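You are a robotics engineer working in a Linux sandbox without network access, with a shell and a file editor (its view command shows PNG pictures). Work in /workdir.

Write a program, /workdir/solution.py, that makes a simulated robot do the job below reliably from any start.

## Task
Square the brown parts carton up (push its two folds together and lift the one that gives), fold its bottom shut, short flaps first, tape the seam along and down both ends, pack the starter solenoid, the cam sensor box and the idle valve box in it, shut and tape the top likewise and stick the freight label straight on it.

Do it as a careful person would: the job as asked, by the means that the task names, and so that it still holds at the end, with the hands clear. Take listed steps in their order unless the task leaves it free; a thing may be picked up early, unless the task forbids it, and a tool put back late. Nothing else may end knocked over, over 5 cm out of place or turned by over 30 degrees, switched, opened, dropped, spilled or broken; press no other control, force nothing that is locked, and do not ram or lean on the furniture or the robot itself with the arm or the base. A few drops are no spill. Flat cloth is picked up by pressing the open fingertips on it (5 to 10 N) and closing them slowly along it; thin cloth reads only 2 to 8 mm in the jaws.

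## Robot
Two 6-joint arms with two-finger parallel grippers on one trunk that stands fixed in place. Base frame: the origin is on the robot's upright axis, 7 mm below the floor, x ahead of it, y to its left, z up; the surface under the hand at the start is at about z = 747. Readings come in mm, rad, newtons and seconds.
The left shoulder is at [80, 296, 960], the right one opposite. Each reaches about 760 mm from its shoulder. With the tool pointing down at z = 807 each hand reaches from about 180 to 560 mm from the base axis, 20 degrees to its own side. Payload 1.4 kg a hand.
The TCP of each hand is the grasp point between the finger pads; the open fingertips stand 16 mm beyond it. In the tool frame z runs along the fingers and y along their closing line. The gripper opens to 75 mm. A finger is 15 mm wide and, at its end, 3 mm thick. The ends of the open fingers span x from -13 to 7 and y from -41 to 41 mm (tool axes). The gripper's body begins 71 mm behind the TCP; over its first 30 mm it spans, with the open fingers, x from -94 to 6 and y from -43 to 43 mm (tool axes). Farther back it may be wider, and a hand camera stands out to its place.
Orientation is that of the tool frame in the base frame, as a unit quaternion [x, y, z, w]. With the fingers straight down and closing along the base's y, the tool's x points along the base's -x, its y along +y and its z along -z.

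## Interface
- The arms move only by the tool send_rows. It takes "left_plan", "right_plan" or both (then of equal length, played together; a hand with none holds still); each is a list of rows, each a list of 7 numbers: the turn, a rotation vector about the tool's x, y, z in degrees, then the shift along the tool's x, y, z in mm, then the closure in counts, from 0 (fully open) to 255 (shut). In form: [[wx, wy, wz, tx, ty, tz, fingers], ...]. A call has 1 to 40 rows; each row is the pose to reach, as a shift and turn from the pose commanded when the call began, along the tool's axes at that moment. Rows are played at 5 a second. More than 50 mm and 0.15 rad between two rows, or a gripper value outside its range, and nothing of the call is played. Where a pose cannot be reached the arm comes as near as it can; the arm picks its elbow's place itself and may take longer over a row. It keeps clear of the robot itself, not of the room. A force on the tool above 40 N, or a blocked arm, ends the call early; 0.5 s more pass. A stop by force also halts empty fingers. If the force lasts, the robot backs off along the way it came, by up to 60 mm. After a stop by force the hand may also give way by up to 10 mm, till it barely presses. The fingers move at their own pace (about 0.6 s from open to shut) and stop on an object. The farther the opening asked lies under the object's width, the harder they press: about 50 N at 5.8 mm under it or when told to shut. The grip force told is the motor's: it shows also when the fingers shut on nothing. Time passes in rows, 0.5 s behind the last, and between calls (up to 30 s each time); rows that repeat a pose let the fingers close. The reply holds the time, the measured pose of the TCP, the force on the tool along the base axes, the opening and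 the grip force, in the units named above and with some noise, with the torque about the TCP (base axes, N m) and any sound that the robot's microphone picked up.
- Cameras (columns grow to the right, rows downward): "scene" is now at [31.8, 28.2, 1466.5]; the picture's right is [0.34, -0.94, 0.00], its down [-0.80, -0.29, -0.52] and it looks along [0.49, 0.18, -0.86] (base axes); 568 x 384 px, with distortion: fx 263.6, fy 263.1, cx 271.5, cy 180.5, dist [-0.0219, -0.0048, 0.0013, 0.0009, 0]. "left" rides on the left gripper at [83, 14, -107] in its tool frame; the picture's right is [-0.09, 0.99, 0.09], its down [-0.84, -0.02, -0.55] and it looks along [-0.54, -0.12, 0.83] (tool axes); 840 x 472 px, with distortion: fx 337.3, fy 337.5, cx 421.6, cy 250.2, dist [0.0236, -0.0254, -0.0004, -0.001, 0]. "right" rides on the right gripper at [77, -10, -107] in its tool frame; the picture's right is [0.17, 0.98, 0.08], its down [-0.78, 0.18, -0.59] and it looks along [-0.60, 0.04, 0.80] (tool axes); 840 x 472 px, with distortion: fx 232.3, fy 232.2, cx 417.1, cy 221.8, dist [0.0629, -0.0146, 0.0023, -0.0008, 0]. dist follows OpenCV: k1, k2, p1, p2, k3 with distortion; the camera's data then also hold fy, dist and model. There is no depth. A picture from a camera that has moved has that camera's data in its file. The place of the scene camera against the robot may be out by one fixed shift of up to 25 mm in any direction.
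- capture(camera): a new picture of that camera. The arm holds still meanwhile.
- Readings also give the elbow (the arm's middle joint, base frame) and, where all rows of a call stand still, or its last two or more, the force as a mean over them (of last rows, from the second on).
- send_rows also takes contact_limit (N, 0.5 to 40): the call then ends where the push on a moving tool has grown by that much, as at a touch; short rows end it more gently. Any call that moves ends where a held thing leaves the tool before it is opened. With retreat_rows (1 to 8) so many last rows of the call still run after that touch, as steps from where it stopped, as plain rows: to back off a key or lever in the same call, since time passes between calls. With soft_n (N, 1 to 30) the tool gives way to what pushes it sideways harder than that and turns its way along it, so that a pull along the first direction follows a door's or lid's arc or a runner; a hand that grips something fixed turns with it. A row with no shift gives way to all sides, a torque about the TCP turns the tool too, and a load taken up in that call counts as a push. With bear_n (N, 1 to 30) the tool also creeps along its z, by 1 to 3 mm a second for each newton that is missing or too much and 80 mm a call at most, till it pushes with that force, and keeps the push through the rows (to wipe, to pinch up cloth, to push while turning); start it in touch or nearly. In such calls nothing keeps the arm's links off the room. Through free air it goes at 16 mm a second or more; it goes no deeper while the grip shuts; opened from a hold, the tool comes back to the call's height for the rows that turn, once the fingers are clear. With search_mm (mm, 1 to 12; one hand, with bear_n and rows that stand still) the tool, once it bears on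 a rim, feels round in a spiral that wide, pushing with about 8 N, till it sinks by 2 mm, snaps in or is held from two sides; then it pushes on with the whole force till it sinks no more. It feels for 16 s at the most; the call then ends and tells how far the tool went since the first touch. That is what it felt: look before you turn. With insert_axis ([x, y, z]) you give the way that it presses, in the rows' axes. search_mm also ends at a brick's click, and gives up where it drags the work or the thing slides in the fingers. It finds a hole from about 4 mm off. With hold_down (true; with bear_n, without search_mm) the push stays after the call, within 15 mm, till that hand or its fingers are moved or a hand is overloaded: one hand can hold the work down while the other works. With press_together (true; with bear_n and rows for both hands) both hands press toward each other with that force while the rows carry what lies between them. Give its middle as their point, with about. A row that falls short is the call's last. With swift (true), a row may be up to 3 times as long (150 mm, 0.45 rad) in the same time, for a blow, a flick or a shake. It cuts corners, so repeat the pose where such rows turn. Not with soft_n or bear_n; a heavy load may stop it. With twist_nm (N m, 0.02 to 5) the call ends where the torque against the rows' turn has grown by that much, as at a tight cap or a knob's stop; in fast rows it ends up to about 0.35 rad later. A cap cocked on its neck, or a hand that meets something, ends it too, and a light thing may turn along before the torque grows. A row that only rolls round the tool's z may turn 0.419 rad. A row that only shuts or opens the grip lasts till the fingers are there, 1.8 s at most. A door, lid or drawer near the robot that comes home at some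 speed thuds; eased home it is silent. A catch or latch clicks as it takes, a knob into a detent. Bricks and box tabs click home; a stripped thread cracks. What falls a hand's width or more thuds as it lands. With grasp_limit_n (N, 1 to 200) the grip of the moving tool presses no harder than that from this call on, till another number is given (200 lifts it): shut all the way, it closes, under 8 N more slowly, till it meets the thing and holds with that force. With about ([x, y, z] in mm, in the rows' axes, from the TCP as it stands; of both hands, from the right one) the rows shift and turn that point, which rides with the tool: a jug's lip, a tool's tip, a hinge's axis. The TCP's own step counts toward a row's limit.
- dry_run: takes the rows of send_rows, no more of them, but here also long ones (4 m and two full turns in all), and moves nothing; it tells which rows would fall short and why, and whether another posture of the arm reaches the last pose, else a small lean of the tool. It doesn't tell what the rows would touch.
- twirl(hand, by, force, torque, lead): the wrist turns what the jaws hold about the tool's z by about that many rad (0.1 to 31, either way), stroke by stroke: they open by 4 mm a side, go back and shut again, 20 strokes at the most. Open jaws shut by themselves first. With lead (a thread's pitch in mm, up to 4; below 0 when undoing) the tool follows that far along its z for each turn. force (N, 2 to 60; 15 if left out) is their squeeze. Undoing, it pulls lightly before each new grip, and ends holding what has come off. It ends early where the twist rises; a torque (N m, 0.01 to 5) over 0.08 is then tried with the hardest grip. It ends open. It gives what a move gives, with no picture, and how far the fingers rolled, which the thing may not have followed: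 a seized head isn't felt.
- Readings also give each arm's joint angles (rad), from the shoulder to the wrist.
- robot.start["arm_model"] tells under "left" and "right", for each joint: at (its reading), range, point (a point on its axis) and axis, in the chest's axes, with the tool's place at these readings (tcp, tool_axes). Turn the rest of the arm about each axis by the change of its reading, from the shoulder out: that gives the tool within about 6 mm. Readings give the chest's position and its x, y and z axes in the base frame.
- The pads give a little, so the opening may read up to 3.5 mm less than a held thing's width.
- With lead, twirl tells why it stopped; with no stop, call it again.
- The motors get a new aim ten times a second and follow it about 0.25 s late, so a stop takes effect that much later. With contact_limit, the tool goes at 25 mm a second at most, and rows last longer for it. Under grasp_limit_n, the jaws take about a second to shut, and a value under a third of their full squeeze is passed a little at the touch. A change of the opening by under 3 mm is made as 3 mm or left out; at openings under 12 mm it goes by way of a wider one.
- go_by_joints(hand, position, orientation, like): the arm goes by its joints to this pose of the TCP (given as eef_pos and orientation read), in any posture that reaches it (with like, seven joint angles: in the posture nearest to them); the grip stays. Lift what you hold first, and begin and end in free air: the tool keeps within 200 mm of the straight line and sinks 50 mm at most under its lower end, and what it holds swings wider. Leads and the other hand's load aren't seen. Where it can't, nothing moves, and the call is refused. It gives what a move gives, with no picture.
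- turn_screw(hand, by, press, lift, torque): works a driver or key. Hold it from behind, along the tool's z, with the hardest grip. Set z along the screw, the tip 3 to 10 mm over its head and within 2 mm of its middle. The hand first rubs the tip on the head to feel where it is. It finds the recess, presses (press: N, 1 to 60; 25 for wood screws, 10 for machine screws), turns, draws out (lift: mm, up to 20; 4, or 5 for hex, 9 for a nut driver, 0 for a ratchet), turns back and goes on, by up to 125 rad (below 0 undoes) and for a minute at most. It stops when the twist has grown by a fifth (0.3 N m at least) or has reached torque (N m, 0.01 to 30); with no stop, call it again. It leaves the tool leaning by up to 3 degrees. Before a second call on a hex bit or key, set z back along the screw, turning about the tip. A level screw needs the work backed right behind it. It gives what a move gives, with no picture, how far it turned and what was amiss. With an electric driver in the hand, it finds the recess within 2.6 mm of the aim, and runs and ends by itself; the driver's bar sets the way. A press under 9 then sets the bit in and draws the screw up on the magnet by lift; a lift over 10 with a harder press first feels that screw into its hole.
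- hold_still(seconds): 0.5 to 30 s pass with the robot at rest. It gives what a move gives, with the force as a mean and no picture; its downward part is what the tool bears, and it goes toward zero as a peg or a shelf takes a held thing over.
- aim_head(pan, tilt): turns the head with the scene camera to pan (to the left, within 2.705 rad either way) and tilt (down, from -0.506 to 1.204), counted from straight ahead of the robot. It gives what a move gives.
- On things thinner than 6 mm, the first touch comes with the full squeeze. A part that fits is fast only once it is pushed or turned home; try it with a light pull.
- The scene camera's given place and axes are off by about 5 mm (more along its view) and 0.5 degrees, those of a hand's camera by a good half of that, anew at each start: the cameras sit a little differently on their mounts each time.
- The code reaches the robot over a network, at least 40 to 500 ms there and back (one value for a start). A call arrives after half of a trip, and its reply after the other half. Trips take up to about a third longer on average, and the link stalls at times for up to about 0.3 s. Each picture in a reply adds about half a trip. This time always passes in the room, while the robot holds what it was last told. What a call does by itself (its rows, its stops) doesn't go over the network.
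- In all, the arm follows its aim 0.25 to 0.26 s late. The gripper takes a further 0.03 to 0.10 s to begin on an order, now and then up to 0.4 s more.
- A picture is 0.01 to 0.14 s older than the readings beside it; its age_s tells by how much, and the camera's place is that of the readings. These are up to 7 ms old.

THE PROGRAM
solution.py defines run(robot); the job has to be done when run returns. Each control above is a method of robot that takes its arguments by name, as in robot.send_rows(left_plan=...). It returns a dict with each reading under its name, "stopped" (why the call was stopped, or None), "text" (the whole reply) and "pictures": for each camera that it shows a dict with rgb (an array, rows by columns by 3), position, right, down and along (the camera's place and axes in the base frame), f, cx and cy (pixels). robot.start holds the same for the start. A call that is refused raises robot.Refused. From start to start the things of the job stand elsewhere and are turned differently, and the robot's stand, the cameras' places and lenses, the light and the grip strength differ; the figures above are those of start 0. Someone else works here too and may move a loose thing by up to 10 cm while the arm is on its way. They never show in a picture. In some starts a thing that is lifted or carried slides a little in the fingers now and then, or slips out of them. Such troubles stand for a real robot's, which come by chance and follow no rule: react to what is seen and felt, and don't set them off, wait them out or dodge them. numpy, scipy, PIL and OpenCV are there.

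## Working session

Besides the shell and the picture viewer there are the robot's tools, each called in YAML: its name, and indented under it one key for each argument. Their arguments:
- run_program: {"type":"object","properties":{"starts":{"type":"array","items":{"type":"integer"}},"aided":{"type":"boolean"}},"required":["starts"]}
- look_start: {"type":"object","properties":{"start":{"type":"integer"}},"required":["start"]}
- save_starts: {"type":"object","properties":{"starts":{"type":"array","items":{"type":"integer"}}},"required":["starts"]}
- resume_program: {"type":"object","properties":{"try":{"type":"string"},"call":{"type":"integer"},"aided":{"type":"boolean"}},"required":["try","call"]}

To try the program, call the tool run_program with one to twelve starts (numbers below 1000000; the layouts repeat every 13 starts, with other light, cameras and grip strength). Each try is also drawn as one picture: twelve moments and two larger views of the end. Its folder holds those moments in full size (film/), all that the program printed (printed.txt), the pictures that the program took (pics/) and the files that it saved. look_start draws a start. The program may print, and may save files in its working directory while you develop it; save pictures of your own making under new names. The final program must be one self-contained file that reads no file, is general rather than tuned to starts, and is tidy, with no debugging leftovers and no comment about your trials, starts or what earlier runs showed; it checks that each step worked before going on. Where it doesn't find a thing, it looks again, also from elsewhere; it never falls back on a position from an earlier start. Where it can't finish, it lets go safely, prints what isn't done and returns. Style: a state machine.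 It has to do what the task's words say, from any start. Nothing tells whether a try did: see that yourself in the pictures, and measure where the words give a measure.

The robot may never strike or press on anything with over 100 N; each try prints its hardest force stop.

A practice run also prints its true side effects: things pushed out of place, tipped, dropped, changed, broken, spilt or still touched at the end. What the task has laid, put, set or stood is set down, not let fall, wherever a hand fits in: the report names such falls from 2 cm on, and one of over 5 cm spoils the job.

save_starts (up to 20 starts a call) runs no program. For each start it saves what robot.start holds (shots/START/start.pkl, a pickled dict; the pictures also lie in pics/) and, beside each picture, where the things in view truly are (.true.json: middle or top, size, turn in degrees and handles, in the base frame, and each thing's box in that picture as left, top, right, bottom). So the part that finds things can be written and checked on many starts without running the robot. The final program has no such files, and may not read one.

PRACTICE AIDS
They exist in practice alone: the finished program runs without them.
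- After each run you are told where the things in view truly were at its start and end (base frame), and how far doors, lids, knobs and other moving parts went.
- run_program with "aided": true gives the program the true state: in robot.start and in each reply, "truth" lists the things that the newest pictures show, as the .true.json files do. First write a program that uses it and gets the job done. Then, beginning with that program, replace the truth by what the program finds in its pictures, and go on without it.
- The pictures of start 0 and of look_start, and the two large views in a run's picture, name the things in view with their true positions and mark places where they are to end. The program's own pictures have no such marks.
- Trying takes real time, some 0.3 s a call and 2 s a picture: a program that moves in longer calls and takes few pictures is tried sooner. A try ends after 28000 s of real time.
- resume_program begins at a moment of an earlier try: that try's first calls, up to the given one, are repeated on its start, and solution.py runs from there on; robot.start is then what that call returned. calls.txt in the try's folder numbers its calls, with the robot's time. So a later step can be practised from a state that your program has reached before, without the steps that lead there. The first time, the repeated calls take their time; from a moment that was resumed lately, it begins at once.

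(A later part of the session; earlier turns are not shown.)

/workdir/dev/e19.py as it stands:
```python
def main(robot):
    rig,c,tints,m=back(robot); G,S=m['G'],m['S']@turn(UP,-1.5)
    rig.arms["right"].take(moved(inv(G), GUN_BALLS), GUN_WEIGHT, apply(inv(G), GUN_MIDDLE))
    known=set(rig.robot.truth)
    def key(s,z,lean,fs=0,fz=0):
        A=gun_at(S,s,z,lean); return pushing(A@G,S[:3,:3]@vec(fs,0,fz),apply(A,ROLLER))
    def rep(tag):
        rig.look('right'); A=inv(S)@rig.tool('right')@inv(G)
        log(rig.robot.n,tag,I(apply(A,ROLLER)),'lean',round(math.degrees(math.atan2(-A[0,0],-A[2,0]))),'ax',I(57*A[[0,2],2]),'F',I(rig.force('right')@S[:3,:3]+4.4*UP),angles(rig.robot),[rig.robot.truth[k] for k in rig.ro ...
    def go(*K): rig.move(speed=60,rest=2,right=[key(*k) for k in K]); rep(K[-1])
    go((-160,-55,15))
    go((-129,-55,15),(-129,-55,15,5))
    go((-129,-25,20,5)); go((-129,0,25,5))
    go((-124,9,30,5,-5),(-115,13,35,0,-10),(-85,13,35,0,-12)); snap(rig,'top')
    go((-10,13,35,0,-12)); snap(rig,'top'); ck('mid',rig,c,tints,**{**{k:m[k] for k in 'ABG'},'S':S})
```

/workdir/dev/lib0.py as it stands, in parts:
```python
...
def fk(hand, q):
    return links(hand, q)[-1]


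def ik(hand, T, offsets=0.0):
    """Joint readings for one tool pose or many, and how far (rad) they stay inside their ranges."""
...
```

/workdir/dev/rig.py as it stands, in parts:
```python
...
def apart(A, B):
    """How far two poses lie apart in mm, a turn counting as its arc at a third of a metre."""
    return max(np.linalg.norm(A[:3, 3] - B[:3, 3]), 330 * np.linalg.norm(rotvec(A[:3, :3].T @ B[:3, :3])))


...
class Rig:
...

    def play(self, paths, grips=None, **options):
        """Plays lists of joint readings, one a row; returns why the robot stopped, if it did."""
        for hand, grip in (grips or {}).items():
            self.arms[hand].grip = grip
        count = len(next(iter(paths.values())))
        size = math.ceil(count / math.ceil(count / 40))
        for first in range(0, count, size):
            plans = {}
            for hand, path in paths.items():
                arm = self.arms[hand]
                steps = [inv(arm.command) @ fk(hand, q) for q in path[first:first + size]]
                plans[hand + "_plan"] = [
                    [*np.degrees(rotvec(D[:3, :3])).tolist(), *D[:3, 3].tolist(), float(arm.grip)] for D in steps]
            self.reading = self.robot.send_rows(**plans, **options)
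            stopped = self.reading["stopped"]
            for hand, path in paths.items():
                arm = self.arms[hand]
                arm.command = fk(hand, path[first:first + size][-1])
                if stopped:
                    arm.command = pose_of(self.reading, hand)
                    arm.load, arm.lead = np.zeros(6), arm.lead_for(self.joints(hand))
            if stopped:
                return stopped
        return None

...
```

resume_program:
  try: "036_start8"
  call: 231
  aided: true

```text
start 8: the program ran to its end; ended at 455 s after 1 calls; force stops 0; side effects: wj carton back bottom is still touched; wj carton front bottom is still touched; wj tape gun is still touched; picture: runs/037_start8/film.png
truly, at the start (base frame, mm): brown parts carton middle [378.0, -123.0, 734.0], turned -96.0 degrees; starter solenoid middle [320.0, 281.0, 756.0], turned 68.0 degrees; brown parts carton inside top [334.0, -118.0, 816.0], turned -96.0 degrees; cam sensor box middle [309.0, 148.0, 752.0], turned 46.0 degrees; idle valve box middle [412.0, 137.0, 757.0], turned 110.0 degrees; freight label middle [549.0, 137.0, 808.0], turned -69.0 degrees; brown parts carton left wall middle [382.0, -88.0, 741.0], turned to 2.0 degrees (shut 90.0, open 0.0); brown parts carton front bottom flap middle [287.0, -113.0, 734.0], turned to 0.0 degrees (shut 90.0, open 0.0); brown parts carton left bottom flap middle [295.0, -79.0, 741.0], turned to 0.0 degrees (shut 90.0, open 0.0); brown parts carton back wall middle [362.0, -282.0, 744.0], turned to 178.0 degrees (shut 90.0, open 0.0); brown parts carton front top flap middle [469.0, -132.0, 734.0], turned to 0.0 degrees (shut 90.0, open 0.0); brown parts carton left top flap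 middle [469.0, -97.0, 741.0], turned to 0.0 degrees (shut 90.0, open 0.0); brown parts carton back bottom flap middle [271.0, -272.0, 744.0], turned to 0.0 degrees (shut 90.0, open 0.0); brown parts carton back top flap middle [453.0, -291.0, 744.0], turned to 0.0 degrees (shut 90.0, open 0.0); label feeder middle [574.0, 146.0, 770.0], turned -69.0 degrees; red tape gun middle [470.0, -464.0, 761.0], turned -20.0 degrees
truly, at the end (base frame, mm): brown parts carton middle [543.0, -112.0, 864.0], turned 103.0 degrees; starter solenoid middle [320.0, 281.0, 756.0], turned 68.0 degrees; brown parts carton inside top [464.0, -131.0, 909.0], turned 103.0 degrees; cam sensor box middle [309.0, 148.0, 752.0], turned 46.0 degrees; idle valve box middle [412.0, 138.0, 757.0], turned 109.0 degrees; freight label middle [549.0, 137.0, 808.0], turned -69.0 degrees; brown parts carton right bottom flap middle [446.0, -57.0, 911.0], turned to 90.0 degrees (shut 90.0, open 0.0); red tape gun middle [492.0, -304.0, 973.0], turned -112.0 degrees; brown parts carton right wall middle [436.0, -17.0, 864.0], turned to 89.6 degrees (shut 90.0, open 0.0); brown parts carton back bottom flap middle [423.0, -140.0, 914.0], turned to 90.3 degrees (shut 90.0, open 0.0); brown parts carton front bottom flap middle [504.0, -122.0, 914.0], turned to 90.2 degrees (shut 90.0, open 0.0); brown parts carton left bottom flap middle [481.0, -205.0, 911.0], turned to 90.0 degrees (shut 90.0, open 0.0); brown parts carton back wall middle [384.0, -150.0, 864.0], turned to 90.4 degrees (shut 90.0, open 0.0); brown parts carton left wall middle [491.0, -245.0, 864.0], turned to 89.6 degrees (shut 90.0, open 0.0); brown parts carton right top flap middle [437.0, -17.0, 777.0], turned to -0.0 degrees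 (shut 90.0, open 0.0); brown parts carton front top flap middle [543.0, -112.0, 773.0], turned to 0.6 degrees (shut 90.0, open 0.0)
truly, parts that move: brown parts carton left wall turns from 90 (shut) to 0 (open) degrees: 2 at the start, 2 to 89.9 on the way, 89.6 at the end; brown parts carton front bottom flap turns from 90 (shut) to 0 (open) degrees: 0 at the start, 0 to 90.2 on the way, 90.2 at the end; brown parts carton left bottom flap turns from 90 (shut) to 0 (open) degrees: 0 at the start, 0 to 90 on the way, 90 at the end; brown parts carton back wall turns from 90 (shut) to 0 (open) degrees: 178 at the start, 90.1 to 178 on the way, 90.4 at the end; brown parts carton front top flap turns from 90 (shut) to 0 (open) degrees: 0 at the start, 0 to 0.6 on the way, 0.6 at the end; brown parts carton left top flap turns from 90 (shut) to 0 (open) degrees: 0 at the start, 0 to 1.2 on the way, 1.2 at the end; brown parts carton back bottom flap turns from 90 (shut) to 0 (open) degrees: 0 at the start, 0 to 90.3 on the way, 90.3 at the end; brown parts carton back top flap turns from 90 (shut) to 0 (open) degrees: 0 at the start, 0 to 1.3 on the way, 1 at the end
```

```bash
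cd /workdir && cat > crop <<'E'
#!/usr/bin/env python3
# crop x0 y0 x1 y1 scale cols files... -> /tmp/m.jpg
import sys,cv2,numpy as np
x0,y0,x1,y1=map(int,sys.argv[1:5]); s=float(sys.argv[5]); n=int(sys.argv[6])
im=[cv2.resize(cv2.imread(f)[y0:y1,x0:x1],None,fx=s,fy=s,interpolation=cv2.INTER_CUBIC) for f in sys.argv[7:]]
im+=[im[0]*0]*(-len(im)%n); cv2.imwrite('/tmp/m.jpg',np.vstack([np.hstack(im[i:i+n]) for i in range(0,len(im),n)]))
E
chmod +x crop; ./last; ./crop 230 40 470 230 2.3 2 runs/037*/s_*.png
```

```text
/workdir/runs/037_start8
_answer:raise Refused(got["refused"]) < call:return self._answer() < f:r=getattr(s.r,name)(**k); s.n+=1; s.eat(r) < play:self.reading = self.robot.send_rows(**plans, **options) < move:return self.play({h: p + p[-1:] * rest for h, p in paths.items()}, gri < go:def go(*K): rig.move(speed=60,rest=2,right=[key(*k) for k in K]); rep( < main:go((-160,-55,15)) Refused('row 1 steps farther than a row can; nothing moved')[ WARN:0@0.008] global loadsave.cpp:275 findDecoder imread_('runs/037*/s_*.png'): can't open/read file: check file path/integrity
Traceback (most recent call last):
  File "/workdir/./crop", line 5, in <module>
    im=[cv2.resize(cv2.imread(f)[y0:y1,x0:x1],None,fx=s,fy=s,interpolation=cv2.INTER_CUBIC) for f in sys.argv[7:]]
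                   ~~~~~~~~~~~~~^^^^^^^^^^^^^
TypeError: 'NoneType' object is not subscriptable
```

View /tmp/m.jpg

```text
The path /tmp/m.jpg does not exist. Please provide a valid path.
```

```bash
cd /workdir && python3 - <<'E'
s=open('dev/rig.py').read()
s=s.replace('''        count = len(next(iter(paths.values())))
''','''        paths = self.in_short_rows(paths)
        count = len(next(iter(paths.values())))
''').replace('''    def play(self''','''    def in_short_rows(self, paths):
        rows = [{h: ik(h, self.arms[h].command)[0] for h in paths}]
        for goal in zip(*paths.values()):
            last, goal = rows[-1], dict(zip(paths, goal))
            length = max(apart(fk(h, last[h]), fk(h, goal[h])) for h in paths)
            count = 1 if length < 47 else math.ceil(length / 35)
            rows += [{h: last[h] + (goal[h] - last[h]) * k / count for h in paths} for k in range(1, count + 1)]
        return {h: [row[h] for row in rows[1:]] for h in paths}

    def play(self''')
open('dev/rig.py','w').write(s)
E
./b dev/e19.py runs/036_start8/ck_hold.pkl | tail -1
```

```text
checkpoint mid 245 14.0 s
```

resume_program:
  try: "036_start8"
  call: 231
  aided: true

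```text
start 8: the program ran to its end; ended at 471 s after 14 calls; force stops 0; side effects: wj carton back bottom is still touched; wj carton front bottom is still touched; wj tape gun is still touched; picture: runs/038_start8/film.png
truly, at the start (base frame, mm): brown parts carton middle [378.0, -123.0, 734.0], turned -96.0 degrees; starter solenoid middle [320.0, 281.0, 756.0], turned 68.0 degrees; brown parts carton inside top [334.0, -118.0, 816.0], turned -96.0 degrees; cam sensor box middle [309.0, 148.0, 752.0], turned 46.0 degrees; idle valve box middle [412.0, 137.0, 757.0], turned 110.0 degrees; freight label middle [549.0, 137.0, 808.0], turned -69.0 degrees; brown parts carton left wall middle [382.0, -88.0, 741.0], turned to 2.0 degrees (shut 90.0, open 0.0); brown parts carton front bottom flap middle [287.0, -113.0, 734.0], turned to 0.0 degrees (shut 90.0, open 0.0); brown parts carton left bottom flap middle [295.0, -79.0, 741.0], turned to 0.0 degrees (shut 90.0, open 0.0); brown parts carton back wall middle [362.0, -282.0, 744.0], turned to 178.0 degrees (shut 90.0, open 0.0); brown parts carton front top flap middle [469.0, -132.0, 734.0], turned to 0.0 degrees (shut 90.0, open 0.0); brown parts carton left top flap middle [469.0, -97.0, 741.0], turned to 0.0 degrees (shut 90.0, open 0.0); brown parts carton back bottom flap middle [271.0, -272.0, 744.0], turned to 0.0 degrees (shut 90.0, open 0.0); brown parts carton back top flap middle [453.0, -291.0, 744.0], turned to 0.0 degrees (shut 90.0, open 0.0); label feeder middle [574.0, 146.0, 770.0], turned -69.0 degrees; red tape gun middle [470.0, -464.0, 761.0], turned -20.0 degrees
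truly, at the end (base frame, mm): brown parts carton middle [520.0, -57.0, 864.0], turned 97.0 degrees; starter solenoid middle [320.0, 281.0, 756.0], turned 68.0 degrees; brown parts carton inside top [438.0, -66.0, 909.0], turned 97.0 degrees; cam sensor box middle [309.0, 148.0, 752.0], turned 46.0 degrees; idle valve box middle [412.0, 138.0, 757.0], turned 109.0 degrees; freight label middle [549.0, 137.0, 808.0], turned -69.0 degrees; brown parts carton front bottom flap middle [479.0, -62.0, 915.0], turned to 89.6 degrees (shut 90.0, open 0.0); brown parts carton right bottom flap middle [431.0, 7.0, 911.0], turned to 90.0 degrees (shut 90.0, open 0.0); brown parts carton back bottom flap middle [398.0, -76.0, 914.0], turned to 90.3 degrees (shut 90.0, open 0.0); red tape gun middle [441.0, -152.0, 1018.0], turned -98.0 degrees; brown parts carton right wall middle [425.0, 47.0, 864.0], turned to 91.7 degrees (shut 90.0, open 0.0); brown parts carton back wall middle [358.0, -81.0, 864.0], turned to 88.3 degrees (shut 90.0, open 0.0); brown parts carton front top flap middle [521.0, -57.0, 773.0], turned to -1.2 degrees (shut 90.0, open 0.0); brown parts carton right top flap middle [425.0, 47.0, 777.0], turned to -0.0 degrees (shut 90.0, open 0.0); brown parts carton back top flap middle [359.0, -81.0, 773.0], turned to 1.8 degrees (shut 90.0, open 0.0); label feeder middle [574.0, 146.0, 770.0], turned -69.0 degrees
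truly, parts that move: brown parts carton left wall turns from 90 (shut) to 0 (open) degrees: 2 at the start, 2 to 89.6 on the way, 89.6 at the end; brown parts carton front bottom flap turns from 90 (shut) to 0 (open) degrees: 0 at the start, 0 to 90.2 on the way, 89.6 at the end; brown parts carton left bottom flap turns from 90 (shut) to 0 (open) degrees: 0 at the start, 0 to 90 on the way, 90 at the end; brown parts carton back wall turns from 90 (shut) to 0 (open) degrees: 178 at the start, 88.3 to 178 on the way, 88.3 at the end; brown parts carton front top flap turns from 90 (shut) to 0 (open) degrees: 0 at the start, -2.1 to 0.6 on the way, -1.2 at the end; brown parts carton left top flap turns from 90 (shut) to 0 (open) degrees: 0 at the start, 0 to 0 on the way, 0 at the end; brown parts carton back bottom flap turns from 90 (shut) to 0 (open) degrees: 0 at the start, 0 to 90.3 on the way, 90.3 at the end; brown parts carton back top flap turns from 90 (shut) to 0 (open) degrees: 0 at the start, 0 to 3.1 on the way, 1.8 at the end
```

```bash
cd /workdir; ./last; ./crop 230 40 470 230 2.3 2 runs/038*/s_*.png
```

```text
/workdir/runs/038_start8
233 (-160, -55, 15) [-159 0 -54] lean 15 ax [0 0] F [0 0 0] W=89.6 bb=90 fb=90 lb=90 rb=90 |[ 543 -112  864] y103 t90 []
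NOTE 234 ['heard: rip']
235 (-129, -55, 15, 5) [-128 -4 -52] lean 15 ax [0 -1] F [-6 0 1] W=89.6 bb=90 fb=90 lb=90 rb=90 |[ 543 -111  865] y103 t90 []
NOTE 236 ['heard: rip']
237 (-129, -25, 20, 5) [-122 0 -28] lean 19 ax [-1 0] F [-5 0 -1] W=89.6 bb=90 fb=90 lb=90 rb=90 |[ 542 -106  869] y103 t90 []
NOTE 238 ['heard: rip']
239 (-129, 0, 25, 5) [-120 -2 -4] lean 24 ax [-1 0] F [-5 0 -1] W=89.6 bb=90 fb=90 lb=90 rb=90 |[ 542 -105  870] y103 t90 []
NOTE 240 ['heard: snap']
241 (-85, 13, 35, 0, -12) [-134 66 -38] lean 40 ax [8 12] F [-7 1 5] W=91.7 bb=90 fb=90 lb=90 rb=90 bt=3 ft=-2 |[ 529 -113  864] y99 t90 []
244 (-10, 13, 35, 0, -12) [-77 67 -36] lean 45 ax [8 13] F [-8 2 4] W=91.7 bb=90 fb=90 rb=90 bt=2 |[520 -57 864] y97 t90 []
checkpoint mid 245
```

View /tmp/m.jpg

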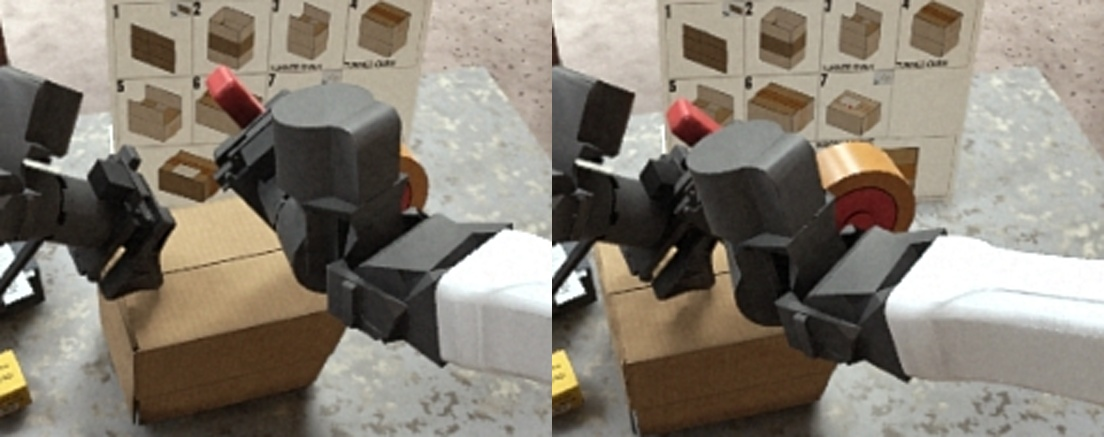

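```bash
cd /workdir; ls; ls dev; wc -l dev/*.py; cat b; cat last; cat dev/lib0.py dev/vis0.py
```

```text
b
crop
dev
last
pics
runs
shots
solution.py
start0
build.py
calib.py
devlib.py
dv.py
e1.py
e10.py
e11a.py
e12.py
e13.py
e14.py
e14b.py
e15.py
e16.py
e17.py
e18.py
e19.py
e2.py
e3.py
e4.py
e5.py
e6.py
e7.py
e8.py
e9.py
fake.py
fitcal.py
fitkin.py
gun.py
job.py
lay.pkl
lib0.py
model.py
mont.py
off.py
plan.py
rig.py
see.py
vis0.py
    7 dev/build.py
   97 dev/calib.py
   70 dev/devlib.py
   61 dev/dv.py
   33 dev/e1.py
   37 dev/e10.py
   18 dev/e11a.py
   14 dev/e12.py
   27 dev/e13.py
   24 dev/e14.py
   23 dev/e14b.py
   24 dev/e15.py
    5 dev/e16.py
   10 dev/e17.py
   17 dev/e18.py
   15 dev/e19.py
   45 dev/e2.py
   42 dev/e3.py
   20 dev/e4.py
   25 dev/e5.py
    5 dev/e6.py
    7 dev/e7.py
   32 dev/e8.py
   22 dev/e9.py
   25 dev/fake.py
   37 dev/fitcal.py
   20 dev/fitkin.py
   62 dev/gun.py
  218 dev/job.py
  141 dev/lib0.py
   84 dev/model.py
   17 dev/mont.py
   16 dev/off.py
   77 dev/plan.py
  196 dev/rig.py
  135 dev/see.py
   53 dev/vis0.py
 1761 total
#!/bin/bash
cd /workdir; python3 dev/build.py "$@" && [ -n "$2" ] && python3 dev/fake.py
#!/bin/bash
# last [cols scale]: log of the newest run, and its snaps as /tmp/m.jpg
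rm -f /tmp/m.jpg; d=$(ls -d /workdir/runs/* | tail -1); echo $d; cat $d/log.txt
ls $d/s_*.png >/dev/null 2>&1 && python3 /workdir/dev/mont.py /tmp/m.jpg ${1:-2} ${2:-1} $d/s_*.png
import math
import numpy as np
import cv2
from scipy.spatial.transform import Rotation as Rot

X, Y, UP = np.eye(3)
HANDS = ("left", "right")
SIDE = {"left": 1.0, "right": -1.0}
JOINT_LO = np.array([-2.58309, -1.53589, 0.03491, -1.53589, 0.03491, -2.05949])
JOINT_HI = np.array([3.01942, 2.05949, 3.05433, 1.53589, 3.10669, 2.05949])
SHOULDER_Z, UPPER, FORE, FORE_BEND = 960.0, 264.0, math.hypot(245, 60), math.atan2(60, 245)
WRIST, TOOL_Z, TOOL_X = 74.0, 166.3, 44.0


def vec(*a):
    return np.array(a, float)


def unit(v):
    v = np.asarray(v, float)
    return v / np.linalg.norm(v)


def sind(deg):
    return np.sin(np.radians(deg))


def cosd(deg):
    return np.cos(np.radians(deg))


def heading(v):
    return math.degrees(math.atan2(v[1], v[0]))


def wrap(deg, period=360.0):
    return (deg + period / 2) % period - period / 2


def pose(p, R=np.eye(3)):
    p = np.asarray(p, float)
    T = np.zeros(np.broadcast_shapes(p.shape[:-1], R.shape[:-2]) + (4, 4))
    T[..., :3, :3], T[..., :3, 3], T[..., 3, 3] = R, p, 1
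    return T


def frame(z, y):
    z = unit(z)
    y = np.asarray(y, float)
    y = unit(y - z * (y @ z))
    return np.column_stack([np.cross(y, z), y, z])


def rot(axis, deg):
    x, y, z = unit(axis)
    W = np.array([[0, -z, y], [z, 0, -x], [-y, x, 0]])
    deg = np.asarray(deg, float)[..., None, None]
    return np.eye(3) + sind(deg) * W + (1 - cosd(deg)) * (W @ W)


def turn(axis, deg):
    return pose(np.zeros(3), rot(axis, deg))


def inv(T):
    return pose(-T[:3, :3].T @ T[:3, 3], T[:3, :3].T)


def apply(T, p):
    return np.asarray(p, float) @ T[:3, :3].T + T[:3, 3]


def rotvec(R):
    return Rot.from_matrix(R).as_rotvec()


def blend(A, B, s):
    part = Rot.from_rotvec(s * rotvec(A[:3, :3].T @ B[:3, :3])).as_matrix()
    return pose(A[:3, 3] + s * (B[:3, 3] - A[:3, 3]), A[:3, :3] @ part)


def links(hand, q):
    """Shoulder, elbow, the two wrist points, the wrist's axis and the tool's pose, for one posture or many."""
    s, q = SIDE[hand], np.moveaxis(np.degrees(q), -1, 0)
    R = rot(UP, -s * q[0])
    shoulder = vec(60, 300 * s, SHOULDER_Z) + R @ vec(20, 0, 0)
    elbow = shoulder + R @ rot(Y, q[1]) @ vec(0, 0, UPPER)
    pitch = elbow + R @ rot(Y, q[1] + q[2] - 90) @ vec(245, 0, 60)
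    R = R @ rot(Y, q[1] + q[2] + q[3] - 180)
    wrist, axis = pitch + R @ vec(0, 0, -WRIST), R @ X
    R = R @ rot(X, s * (q[4] - 90)) @ rot(UP, s * q[5]) * vec(-1, 1, -1)
    return shoulder, elbow, pitch, wrist, axis, pose(wrist + R @ vec(TOOL_X, 0, TOOL_Z), R)


def fk(hand, q):
    return links(hand, q)[-1]


def ik(hand, T, offsets=0.0):
    """Joint readings for one tool pose or many, and how far (rad) they stay inside their ranges."""
    s, R = SIDE[hand], T[..., :3, :3]
    w = T[..., :3, 3] - R @ vec(TOOL_X, 0, TOOL_Z) - vec(60, 300 * s, SHOULDER_Z)
    azimuth = np.arctan2(w[..., 1], w[..., 0])
    R = rot(UP, -np.degrees(azimuth)) @ R
    pitch = np.arctan2(-R[..., 0, 2], -R[..., 2, 2])
    side = np.arcsin(np.clip(R[..., 1, 2], -1, 1))
    R = rot(X, -np.degrees(side)) @ rot(Y, -np.degrees(pitch)) @ R
    roll = np.arctan2(-R[..., 0, 1], R[..., 1, 1])
    r = np.hypot(w[..., 0], w[..., 1]) - 20 + WRIST * np.sin(pitch)
    h = w[..., 2] + WRIST * np.cos(pitch)
    d = np.hypot(r, h)
    bend = np.arccos(np.clip((d * d - UPPER ** 2 - FORE ** 2) / (2 * UPPER * FORE), -1, 1))
    q2 = np.arctan2(r, h) - np.arctan2(FORE * np.sin(bend), UPPER + FORE * np.cos(bend))
    q3 = bend + FORE_BEND
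    q = np.stack([-s * azimuth, q2, q3, pitch + np.pi - q2 - q3, np.pi / 2 + s * side, s * roll], -1) - offsets
    return q, np.minimum(np.minimum(q - JOINT_LO, JOINT_HI - q).min(-1), (UPPER + FORE - 4 - d) / 100)


def pose_of(reading, hand):
    return pose(reading[hand + "_eef_pos"], Rot.from_quat(reading[hand + "_orientation"]).as_matrix())


def joint_axes(hand, q):
    """A point on each joint's axis, the axes, and the tool's pose."""
    s = SIDE[hand]
    shoulder, elbow, pitch, wrist, swing, T = links(hand, q)
    across = vec(math.sin(s * q[0]), math.cos(q[0]), 0)
    points = np.array([vec(60, 300 * s, SHOULDER_Z), shoulder, elbow, pitch, wrist, wrist])
    return points, np.array([-s * UP, across, across, across, s * swing, -s * T[:3, 2]]), T


def torques(hand, q, force, at=None, moment=(0, 0, 0)):
    """Joint torques (N m) that put a force (N) on the point `at`, the TCP if none is given."""
    points, axes, T = joint_axes(hand, q)
    arm = (T[:3, 3] if at is None else at) - points
    return np.sum(axes * (np.cross(arm / 1000, force) + moment), 1)


def small_pose(x):
    """A pose from a shift (mm) and a rotation vector (degrees)."""
    return pose(x[:3], cv2.Rodrigues(np.radians(x[3:6]))[0])
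class View:
    """A picture with its lens and its place."""

    def __init__(self, pic):
        self.rgb = np.ascontiguousarray(pic["rgb"])
        self.K = np.array([[pic["f"], 0, pic["cx"]], [0, pic.get("fy", pic["f"]), pic["cy"]], [0, 0, 1.0]])
        self.dist = np.array(pic.get("dist", np.zeros(5)), float)
        u, _, vt = np.linalg.svd(np.column_stack([pic["right"], pic["down"], pic["along"]]))
        self.T = pose(pic["position"], u @ vt)
        self.h, self.w = self.rgb.shape[:2]
        r = np.linspace(0, 2.6, 131)
        slope = 1 + 3 * self.dist[0] * r ** 2 + 5 * self.dist[1] * r ** 4 + 7 * self.dist[4] * r ** 6
        self.reach = r[np.minimum.accumulate(slope) > 0.35][-1]

    def project(self, points, T=None):
        c = apply(inv(self.T if T is None else T), points)
        z = np.maximum(c[..., 2], 1e-3)
        x, y = c[..., 0] / z, c[..., 1] / z
        k1, k2, p1, p2, k3 = self.dist
        r2 = np.minimum(x * x + y * y, self.reach ** 2)
        g = 1 + r2 * (k1 + r2 * (k2 + r2 * k3))
        u = x * g + 2 * p1 * x * y + p2 * (r2 + 2 * x * x)
        v = y * g + p1 * (r2 + 2 * y * y) + 2 * p2 * x * y
        out = np.stack([self.K[0, 0] * u + self.K[0, 2], self.K[1, 1] * v + self.K[1, 2]], -1)
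        return np.where((x * x + y * y > self.reach ** 2)[..., None], -1e4, out)

    def rays(self, pixels):
        px = np.asarray(pixels, float)
        xy = cv2.undistortPoints(px.reshape(-1, 1, 2), self.K, self.dist).reshape(px.shape)
        return np.concatenate([xy, np.ones(px.shape[:-1] + (1,))], -1) @ self.T[:3, :3].T

    def on_level(self, pixels, z):
        d = self.rays(pixels)
        return self.T[:3, 3] + d * ((z - self.T[2, 3]) / d[..., 2:])

    def sample(self, points, image=None):
        px = self.project(points).astype(np.float32)
        return cv2.remap(self.rgb if image is None else image, px[..., 0], px[..., 1], cv2.INTER_LINEAR)


def refine(residuals, x, spread, rounds=6, prior=None, soft=1.0):
    """Robust Gauss-Newton; `spread` is how far each unknown is expected to lie from `prior`."""
    x, spread = np.array(x, float), np.asarray(spread, float)
    prior = np.zeros(len(x)) if prior is None else np.array(prior, float)
    for _ in range(rounds):
        r = residuals(x)
        J = np.column_stack([(residuals(x + 1e-3 * e) - r) / 1e-3 for e in np.diag(spread)])
        w = 1 / (1 + (r / max(soft, 1.5 * np.median(np.abs(r)))) ** 2)
        step = np.linalg.solve(J.T @ (J * w[:, None]) + np.eye(len(x)), J.T @ (w * r) + (x - prior) / spread)
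        x -= step * spread
        if np.abs(step).max() < 2e-3:
            break
    return x
```

```bash
cd /workdir; cat dev/rig.py dev/calib.py
```

```text
class Failed(Exception):
    """A step of the job cannot be finished."""


OPEN, SHUT = 0, 255
STIFFNESS = vec(80, 80, 80, 10, 10, 10)
PARK = vec(-1.15, 0.2, 1.5, 1.35, 1.57, -0.6)


def closure(width):
    return 255 * (1 - min(max(width, 0.0), 75.0) / 75.0)


def apart(A, B):
    """How far two poses lie apart in mm, a turn counting as its arc at a third of a metre."""
    return max(np.linalg.norm(A[:3, 3] - B[:3, 3]), 330 * np.linalg.norm(rotvec(A[:3, :3].T @ B[:3, :3])))


def tip_at(point, R, tip=(0, 0, 16)):
    """The tool pose that puts a point of the tool, by default the fingertips, at `point`."""
    return pose(point - R @ np.asarray(tip, float), R)


def pushing(T, force, at=None):
    arm = np.zeros(3) if at is None else (at - T[:3, 3]) / 1000
    return T, np.r_[force, np.cross(arm, force)]


class Arm:
    """One arm: its calibration (joint offsets, base and camera mount) and its last command."""

    def __init__(self, hand, start):
        self.hand = hand
        self.error = np.zeros(18)
        self.command = pose_of(start, hand)
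        self.mount = inv(self.command) @ View(start["pictures"][hand]).T
        self.grip = OPEN
        self.load = np.zeros(6)
        self.lead = np.zeros(6)
        self.take()

    def take(self, balls=np.zeros((0, 4)), weight=0.0, middle=np.zeros(3)):
        """Notes what the hand holds: balls round it, its weight and its centre of mass, in the tool's axes."""
        self.held, self.weight, self.middle = balls, weight, middle

    def lead_for(self, q, load=np.zeros(6)):
        """How far the soft joints' command has to lead for the hand to bear what it holds and to exert `load`."""
        torque = (torques(self.hand, q, load[:3], moment=load[3:])
                  + torques(self.hand, q, self.weight * UP, apply(fk(self.hand, q), self.middle)))
        return np.clip(q + torque / STIFFNESS, JOINT_LO, JOINT_HI) - q

    def base(self, error):
        foot = pose([60, 300 * SIDE[self.hand], SHOULDER_Z - 40])
        return foot @ small_pose(error[6:12]) @ inv(foot)

    def tool(self, q, error=None):
        error = self.error if error is None else error
        return self.base(error) @ fk(self.hand, q + np.radians(error[:6]))

    def camera(self, q, error=None):
        error = self.error if error is None else error
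        return self.tool(q, error) @ self.mount @ small_pose(error[12:])

    def joints(self, T):
        return ik(self.hand, inv(self.base(self.error)) @ T, np.radians(self.error[:6]))

    def aim(self):
        return self.tool(ik(self.hand, self.command)[0] - self.lead)


class Rig:
    """Moves both arms in calibrated coordinates and takes calibrated pictures."""

    def __init__(self, robot):
        self.robot = robot
        self.reading = robot.start
        self.arms = {h: Arm(h, robot.start) for h in HANDS}
        self.scene_error = np.zeros(6)
        self.table = 742.0
        self.room = {}

    def joints(self, hand):
        return ik(hand, pose_of(self.reading, hand))[0]

    def tool(self, hand):
        return self.arms[hand].tool(self.joints(hand))

    def aim(self, hand):
        return self.arms[hand].aim()

    def force(self, hand):
        return np.array(self.reading.get(hand + "_mean force", self.reading[hand + "_ft_force"]), float)

    def opening(self, hand):
        return self.reading[hand + "_opening"]

    def margin(self, hand, T):
        return self.arms[hand].joints(T)[1]

    def raw_view(self, camera):
        return View(self.robot.capture(camera=camera)["pictures"][camera])

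    def scene_pose(self, T, error):
        return pose(T[:3, 3] + error[:3], small_pose(error)[:3, :3] @ T[:3, :3])

    def look(self, camera="scene"):
        view = self.raw_view(camera)
        if camera == "scene":
            view.T = self.scene_pose(view.T, self.scene_error)
        else:
            arm = self.arms[camera]
            view.T = arm.camera(ik(camera, view.T @ inv(arm.mount))[0])
        return view

    def in_short_rows(self, paths):
        rows = [{h: ik(h, self.arms[h].command)[0] for h in paths}]
        for goal in zip(*paths.values()):
            last, goal = rows[-1], dict(zip(paths, goal))
            length = max(apart(fk(h, last[h]), fk(h, goal[h])) for h in paths)
            count = 1 if length < 47 else math.ceil(length / 35)
            rows += [{h: last[h] + (goal[h] - last[h]) * k / count for h in paths} for k in range(1, count + 1)]
        return {h: [row[h] for row in rows[1:]] for h in paths}

    def play(self, paths, grips=None, **options):
        """Plays lists of joint readings, one a row; returns why the robot stopped, if it did."""
        for hand, grip in (grips or {}).items():
            self.arms[hand].grip = grip
        paths = self.in_short_rows(paths)
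        count = len(next(iter(paths.values())))
        size = math.ceil(count / math.ceil(count / 40))
        for first in range(0, count, size):
            plans = {}
            for hand, path in paths.items():
                arm = self.arms[hand]
                steps = [inv(arm.command) @ fk(hand, q) for q in path[first:first + size]]
                plans[hand + "_plan"] = [
                    [*np.degrees(rotvec(D[:3, :3])).tolist(), *D[:3, 3].tolist(), float(arm.grip)] for D in steps]
            self.reading = self.robot.send_rows(**plans, **options)
            stopped = self.reading["stopped"]
            for hand, path in paths.items():
                arm = self.arms[hand]
                arm.command = fk(hand, path[first:first + size][-1])
                if stopped:
                    arm.command = pose_of(self.reading, hand)
                    arm.load, arm.lead = np.zeros(6), arm.lead_for(self.joints(hand))
            if stopped:
                return stopped
        return None

    def move(self, speed=150.0, rest=1, grips=None, options=None, **ways):
        """Straight lines through each hand's tool poses, in step. A pose may come with the push to exert there."""
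        ways = {h: [k if isinstance(k, tuple) else (k, np.zeros(6)) for k in (w if isinstance(w, list) else [w])]
                for h, w in ways.items()}
        last = {h: (self.aim(h), self.arms[h].load) for h in ways}
        paths, leads = {h: [] for h in ways}, {}
        for k in range(max(map(len, ways.values()))):
            goal = {h: w[min(k, len(w) - 1)] for h, w in ways.items()}
            length = max(apart(last[h][0], goal[h][0]) + 6 * np.linalg.norm((goal[h][1] - last[h][1])[:3])
                         + 30 * np.linalg.norm((goal[h][1] - last[h][1])[3:]) for h in ways)
            count = max(1, math.ceil(length / (speed / 5)))
            for h in ways:
                for s in np.arange(1, count + 1) / count:
                    T, load = blend(last[h][0], goal[h][0], s), (1 - s) * last[h][1] + s * goal[h][1]
                    q, margin = self.arms[h].joints(T)
                    if margin < -0.03:
                        raise Failed(f"the {h} hand cannot reach {np.round(T[:3, 3])} {np.round(q, 2)}")
                    leads[h] = self.arms[h].lead_for(q, load)
                    paths[h].append(q + leads[h])
            last = goal
        for h in ways:
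            self.arms[h].load, self.arms[h].lead = last[h][1], leads[h]
        return self.play({h: p + p[-1:] * rest for h, p in paths.items()}, grips, **(options or {}))

    def swing(self, rest=1, grips=None, step=44.0, **goals):
        """Joint-space moves through the joint readings or tool poses given for each hand."""
        paths = {}
        for hand, way in goals.items():
            arm = self.arms[hand]
            last, paths[hand] = ik(hand, arm.command)[0], []
            for goal in [way] if isinstance(way, np.ndarray) else way:
                if goal.ndim == 2:
                    goal, margin = arm.joints(goal)
                    if margin < -0.03:
                        raise Failed(f"a pose is out of the {hand} hand's reach")
                arm.load, arm.lead = np.zeros(6), arm.lead_for(goal)
                goal = goal + arm.lead
                probe = [fk(hand, q) for q in np.linspace(last, goal, 13)]
                rate = max(apart(a, b) for a, b in zip(probe, probe[1:]))
                paths[hand] += list(np.linspace(last, goal, max(1, math.ceil(12 * rate / step)) + 1)[1:])
                last = goal
        count = max(map(len, paths.values())) + rest
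        return self.play({h: p + p[-1:] * (count - len(p)) for h, p in paths.items()}, grips)

    def grip(self, rows=4, options=None, **grips):
        paths = {h: [ik(h, self.arms[h].command)[0]] * rows for h in grips}
        return self.play(paths, grips, **(options or {}))
SURVEY = np.array([[-0.4, 0.0, 1.7, 1.3, 1.3, -1.2], [0.6, 0.3, 1.9, 0.8, 2.3, -1.6], [0.5, 0.2, 1.8, 0.9, 1.4, -1.0],
                   [0.3, 0.5, 1.1, 1.2, 1.4, -0.9], [0.1, 0.1, 1.9, 0.5, 1.7, 0.0], [0.3, 0.65, 1.1, 1.4, 2.0, 1.1],
                   [0.0, 0.85, 1.1, 1.4, 0.9, 1.2], [0.5, -0.3, 2.1, 0.8, 1.8, 1.6], [-0.4, 0.5, 1.75, 0.6, 0.9, 1.6],
                   [-0.4, 0.35, 1.95, 1.0, 0.8, 1.0]])
ARM_SPREAD = np.r_[2, 2, 2, 4, 3, 5, 10, 10, 6, 0.7, 0.7, 0.2, 3, 3, 3, 0.4, 0.4, 0.4]
SCENE_SPREAD = np.r_[14, 14, 14, 0.6, 0.6, 0.6, 12]


def level_grid(x0, x1, y0, y1, z, step):
    """Points of a level plane, laid out like a map seen from the robot."""
    x, y = np.meshgrid(np.arange(x1, x0, -step), np.arange(y1, y0, -step), indexing="ij")
    return np.dstack([x, y, np.full(x.shape, z)]).astype(float)


def bench_texture(view, grid):
    grey = np.log(cv2.cvtColor(view.rgb, cv2.COLOR_RGB2GRAY).astype(np.float32) + 10)
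    top = view.sample(grid, np.dstack([grey, np.ones_like(grey)]))
    band = cv2.GaussianBlur(top[..., 0], (0, 0), 1.0) - cv2.GaussianBlur(top[..., 0], (0, 0), 5.0)
    return np.clip(band, -0.1, 0.1), cv2.erode((top[..., 1] > 0.99).astype(np.uint8), np.ones((9, 9))) > 0


def patch_matches(view, texture, bare, grid, reach, least):
    """Where patches of the bench, as a hand camera sees them, lie in the scene camera's map."""
    half, step = 12, grid[0, 0, 0] - grid[1, 0, 0]
    seen, valid = bench_texture(view, grid)
    padded = cv2.copyMakeBorder(texture, reach, reach, reach, reach, cv2.BORDER_CONSTANT)
    pairs = []
    for i in range(half, grid.shape[0] - half, half):
        for j in range(half, grid.shape[1] - half, half):
            if unit(grid[i, j] - view.T[:3, 3])[2] > -0.4 or not valid[i - half:i + half, j - half:j + half].all():
                continue
            m = cv2.matchTemplate(padded[i - half:i + half + 2 * reach, j - half:j + half + 2 * reach],
                                  seen[i - half:i + half, j - half:j + half], cv2.TM_CCOEFF_NORMED)
            _, best, _, (b, a) = cv2.minMaxLoc(m)
            row, col = i + a - reach, j + b - reach
            if best < least or not (0 < a < 2 * reach and 0 < b < 2 * reach):
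                continue
            if 0 <= row < bare.shape[0] and 0 <= col < bare.shape[1] and bare[row, col]:
                da = 0.5 * (m[a - 1, b] - m[a + 1, b]) / (m[a - 1, b] - 2 * best + m[a + 1, b] - 1e-9)
                db = 0.5 * (m[a, b - 1] - m[a, b + 1]) / (m[a, b - 1] - 2 * best + m[a, b + 1] - 1e-9)
                pairs.append((grid[row, col] - step * vec(da, db, 0), grid[i, j]))
    return np.array(pairs).reshape(-1, 2, 3)


def register(view, texture, bare, grid):
    """Places a hand camera on the bench's pattern; gives the matched bench points and their pixels."""
    for reach, least, tolerance in ((35, 0.5, 5.0), (6, 0.65, 2.0), (3, 0.7, 1.3)):
        pairs = patch_matches(view, texture, bare, grid, reach, least)
        if len(pairs) < 15:
            return None
        _, good = cv2.findHomography(pairs[:, 1, :2], pairs[:, 0, :2], cv2.RANSAC, tolerance, maxIters=5000)
        if good is None or good.sum() < 15:
            return None
        pairs = pairs[good.ravel() > 0]
        points, pixels, T = pairs[:, 0], view.project(pairs[:, 1]), view.T
        x = refine(lambda x: (view.project(points, T @ small_pose(x)) - pixels).ravel(),
                   np.zeros(6), [30, 30, 30, 8, 8, 8])
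        view.T = T @ small_pose(x)
    keep = np.linspace(0, len(points) - 1, min(len(points), 60)).astype(int)
    return (points[keep], pixels[keep]) if len(points) >= 25 else None


def calibrate(rig):
    """Fits both arms, the scene camera and the bench's height to one another. Gives each arm's misfits in pixels."""
    scene = rig.raw_view("scene")
    grid = level_grid(160, 860, -700, 560, rig.table, 2.0)
    texture, bare = bench_texture(scene, grid)
    tint = np.log(cv2.GaussianBlur(scene.sample(grid), (0, 0), 3).astype(np.float32) + 8)
    tint = tint[..., 0] - tint[..., 2]
    bare &= cv2.erode((np.abs(tint - np.median(tint[bare])) < 0.25).astype(np.uint8), np.ones((17, 17))) > 0
    shots = []
    for hand, arm in rig.arms.items():
        for q in SURVEY:
            rig.swing(rest=4, **{hand: q})
            view = rig.raw_view(hand)
            joints = ik(hand, view.T @ inv(arm.mount))[0]
            found = register(view, texture, bare, grid)
            if found:
                shots.append((hand, joints, view, found[0] - scene.T[:3, 3], found[1]))
        rig.swing(rest=0, **{hand: PARK})

    def misfits(x):
        eye, turn = scene.T[:3, 3] + x[:3], small_pose(x)[:3, :3]
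        for hand, joints, view, rays, pixels in shots:
            rays = rays @ turn.T
            points = eye + rays * ((rig.table + x[6] - eye[2]) / rays[:, 2:])
            error = x[7:25] if hand == "left" else x[25:]
            yield (view.project(points, rig.arms[hand].camera(joints, error)) - pixels).ravel()

    if not shots:
        return {h: [] for h in HANDS}
    x = refine(lambda x: 0.4 * np.concatenate(list(misfits(x))), np.zeros(43),
               np.r_[SCENE_SPREAD, ARM_SPREAD, ARM_SPREAD], rounds=10, soft=0.4)
    left = [float(np.sqrt(np.mean(m ** 2))) for m in misfits(x)]
    rig.scene_error, rig.table = x[:6], rig.table + x[6]
    rig.arms["left"].error, rig.arms["right"].error = x[7:25], x[25:]
    return {h: [m for m, shot in zip(left, shots) if shot[0] == h] for h in HANDS}
```

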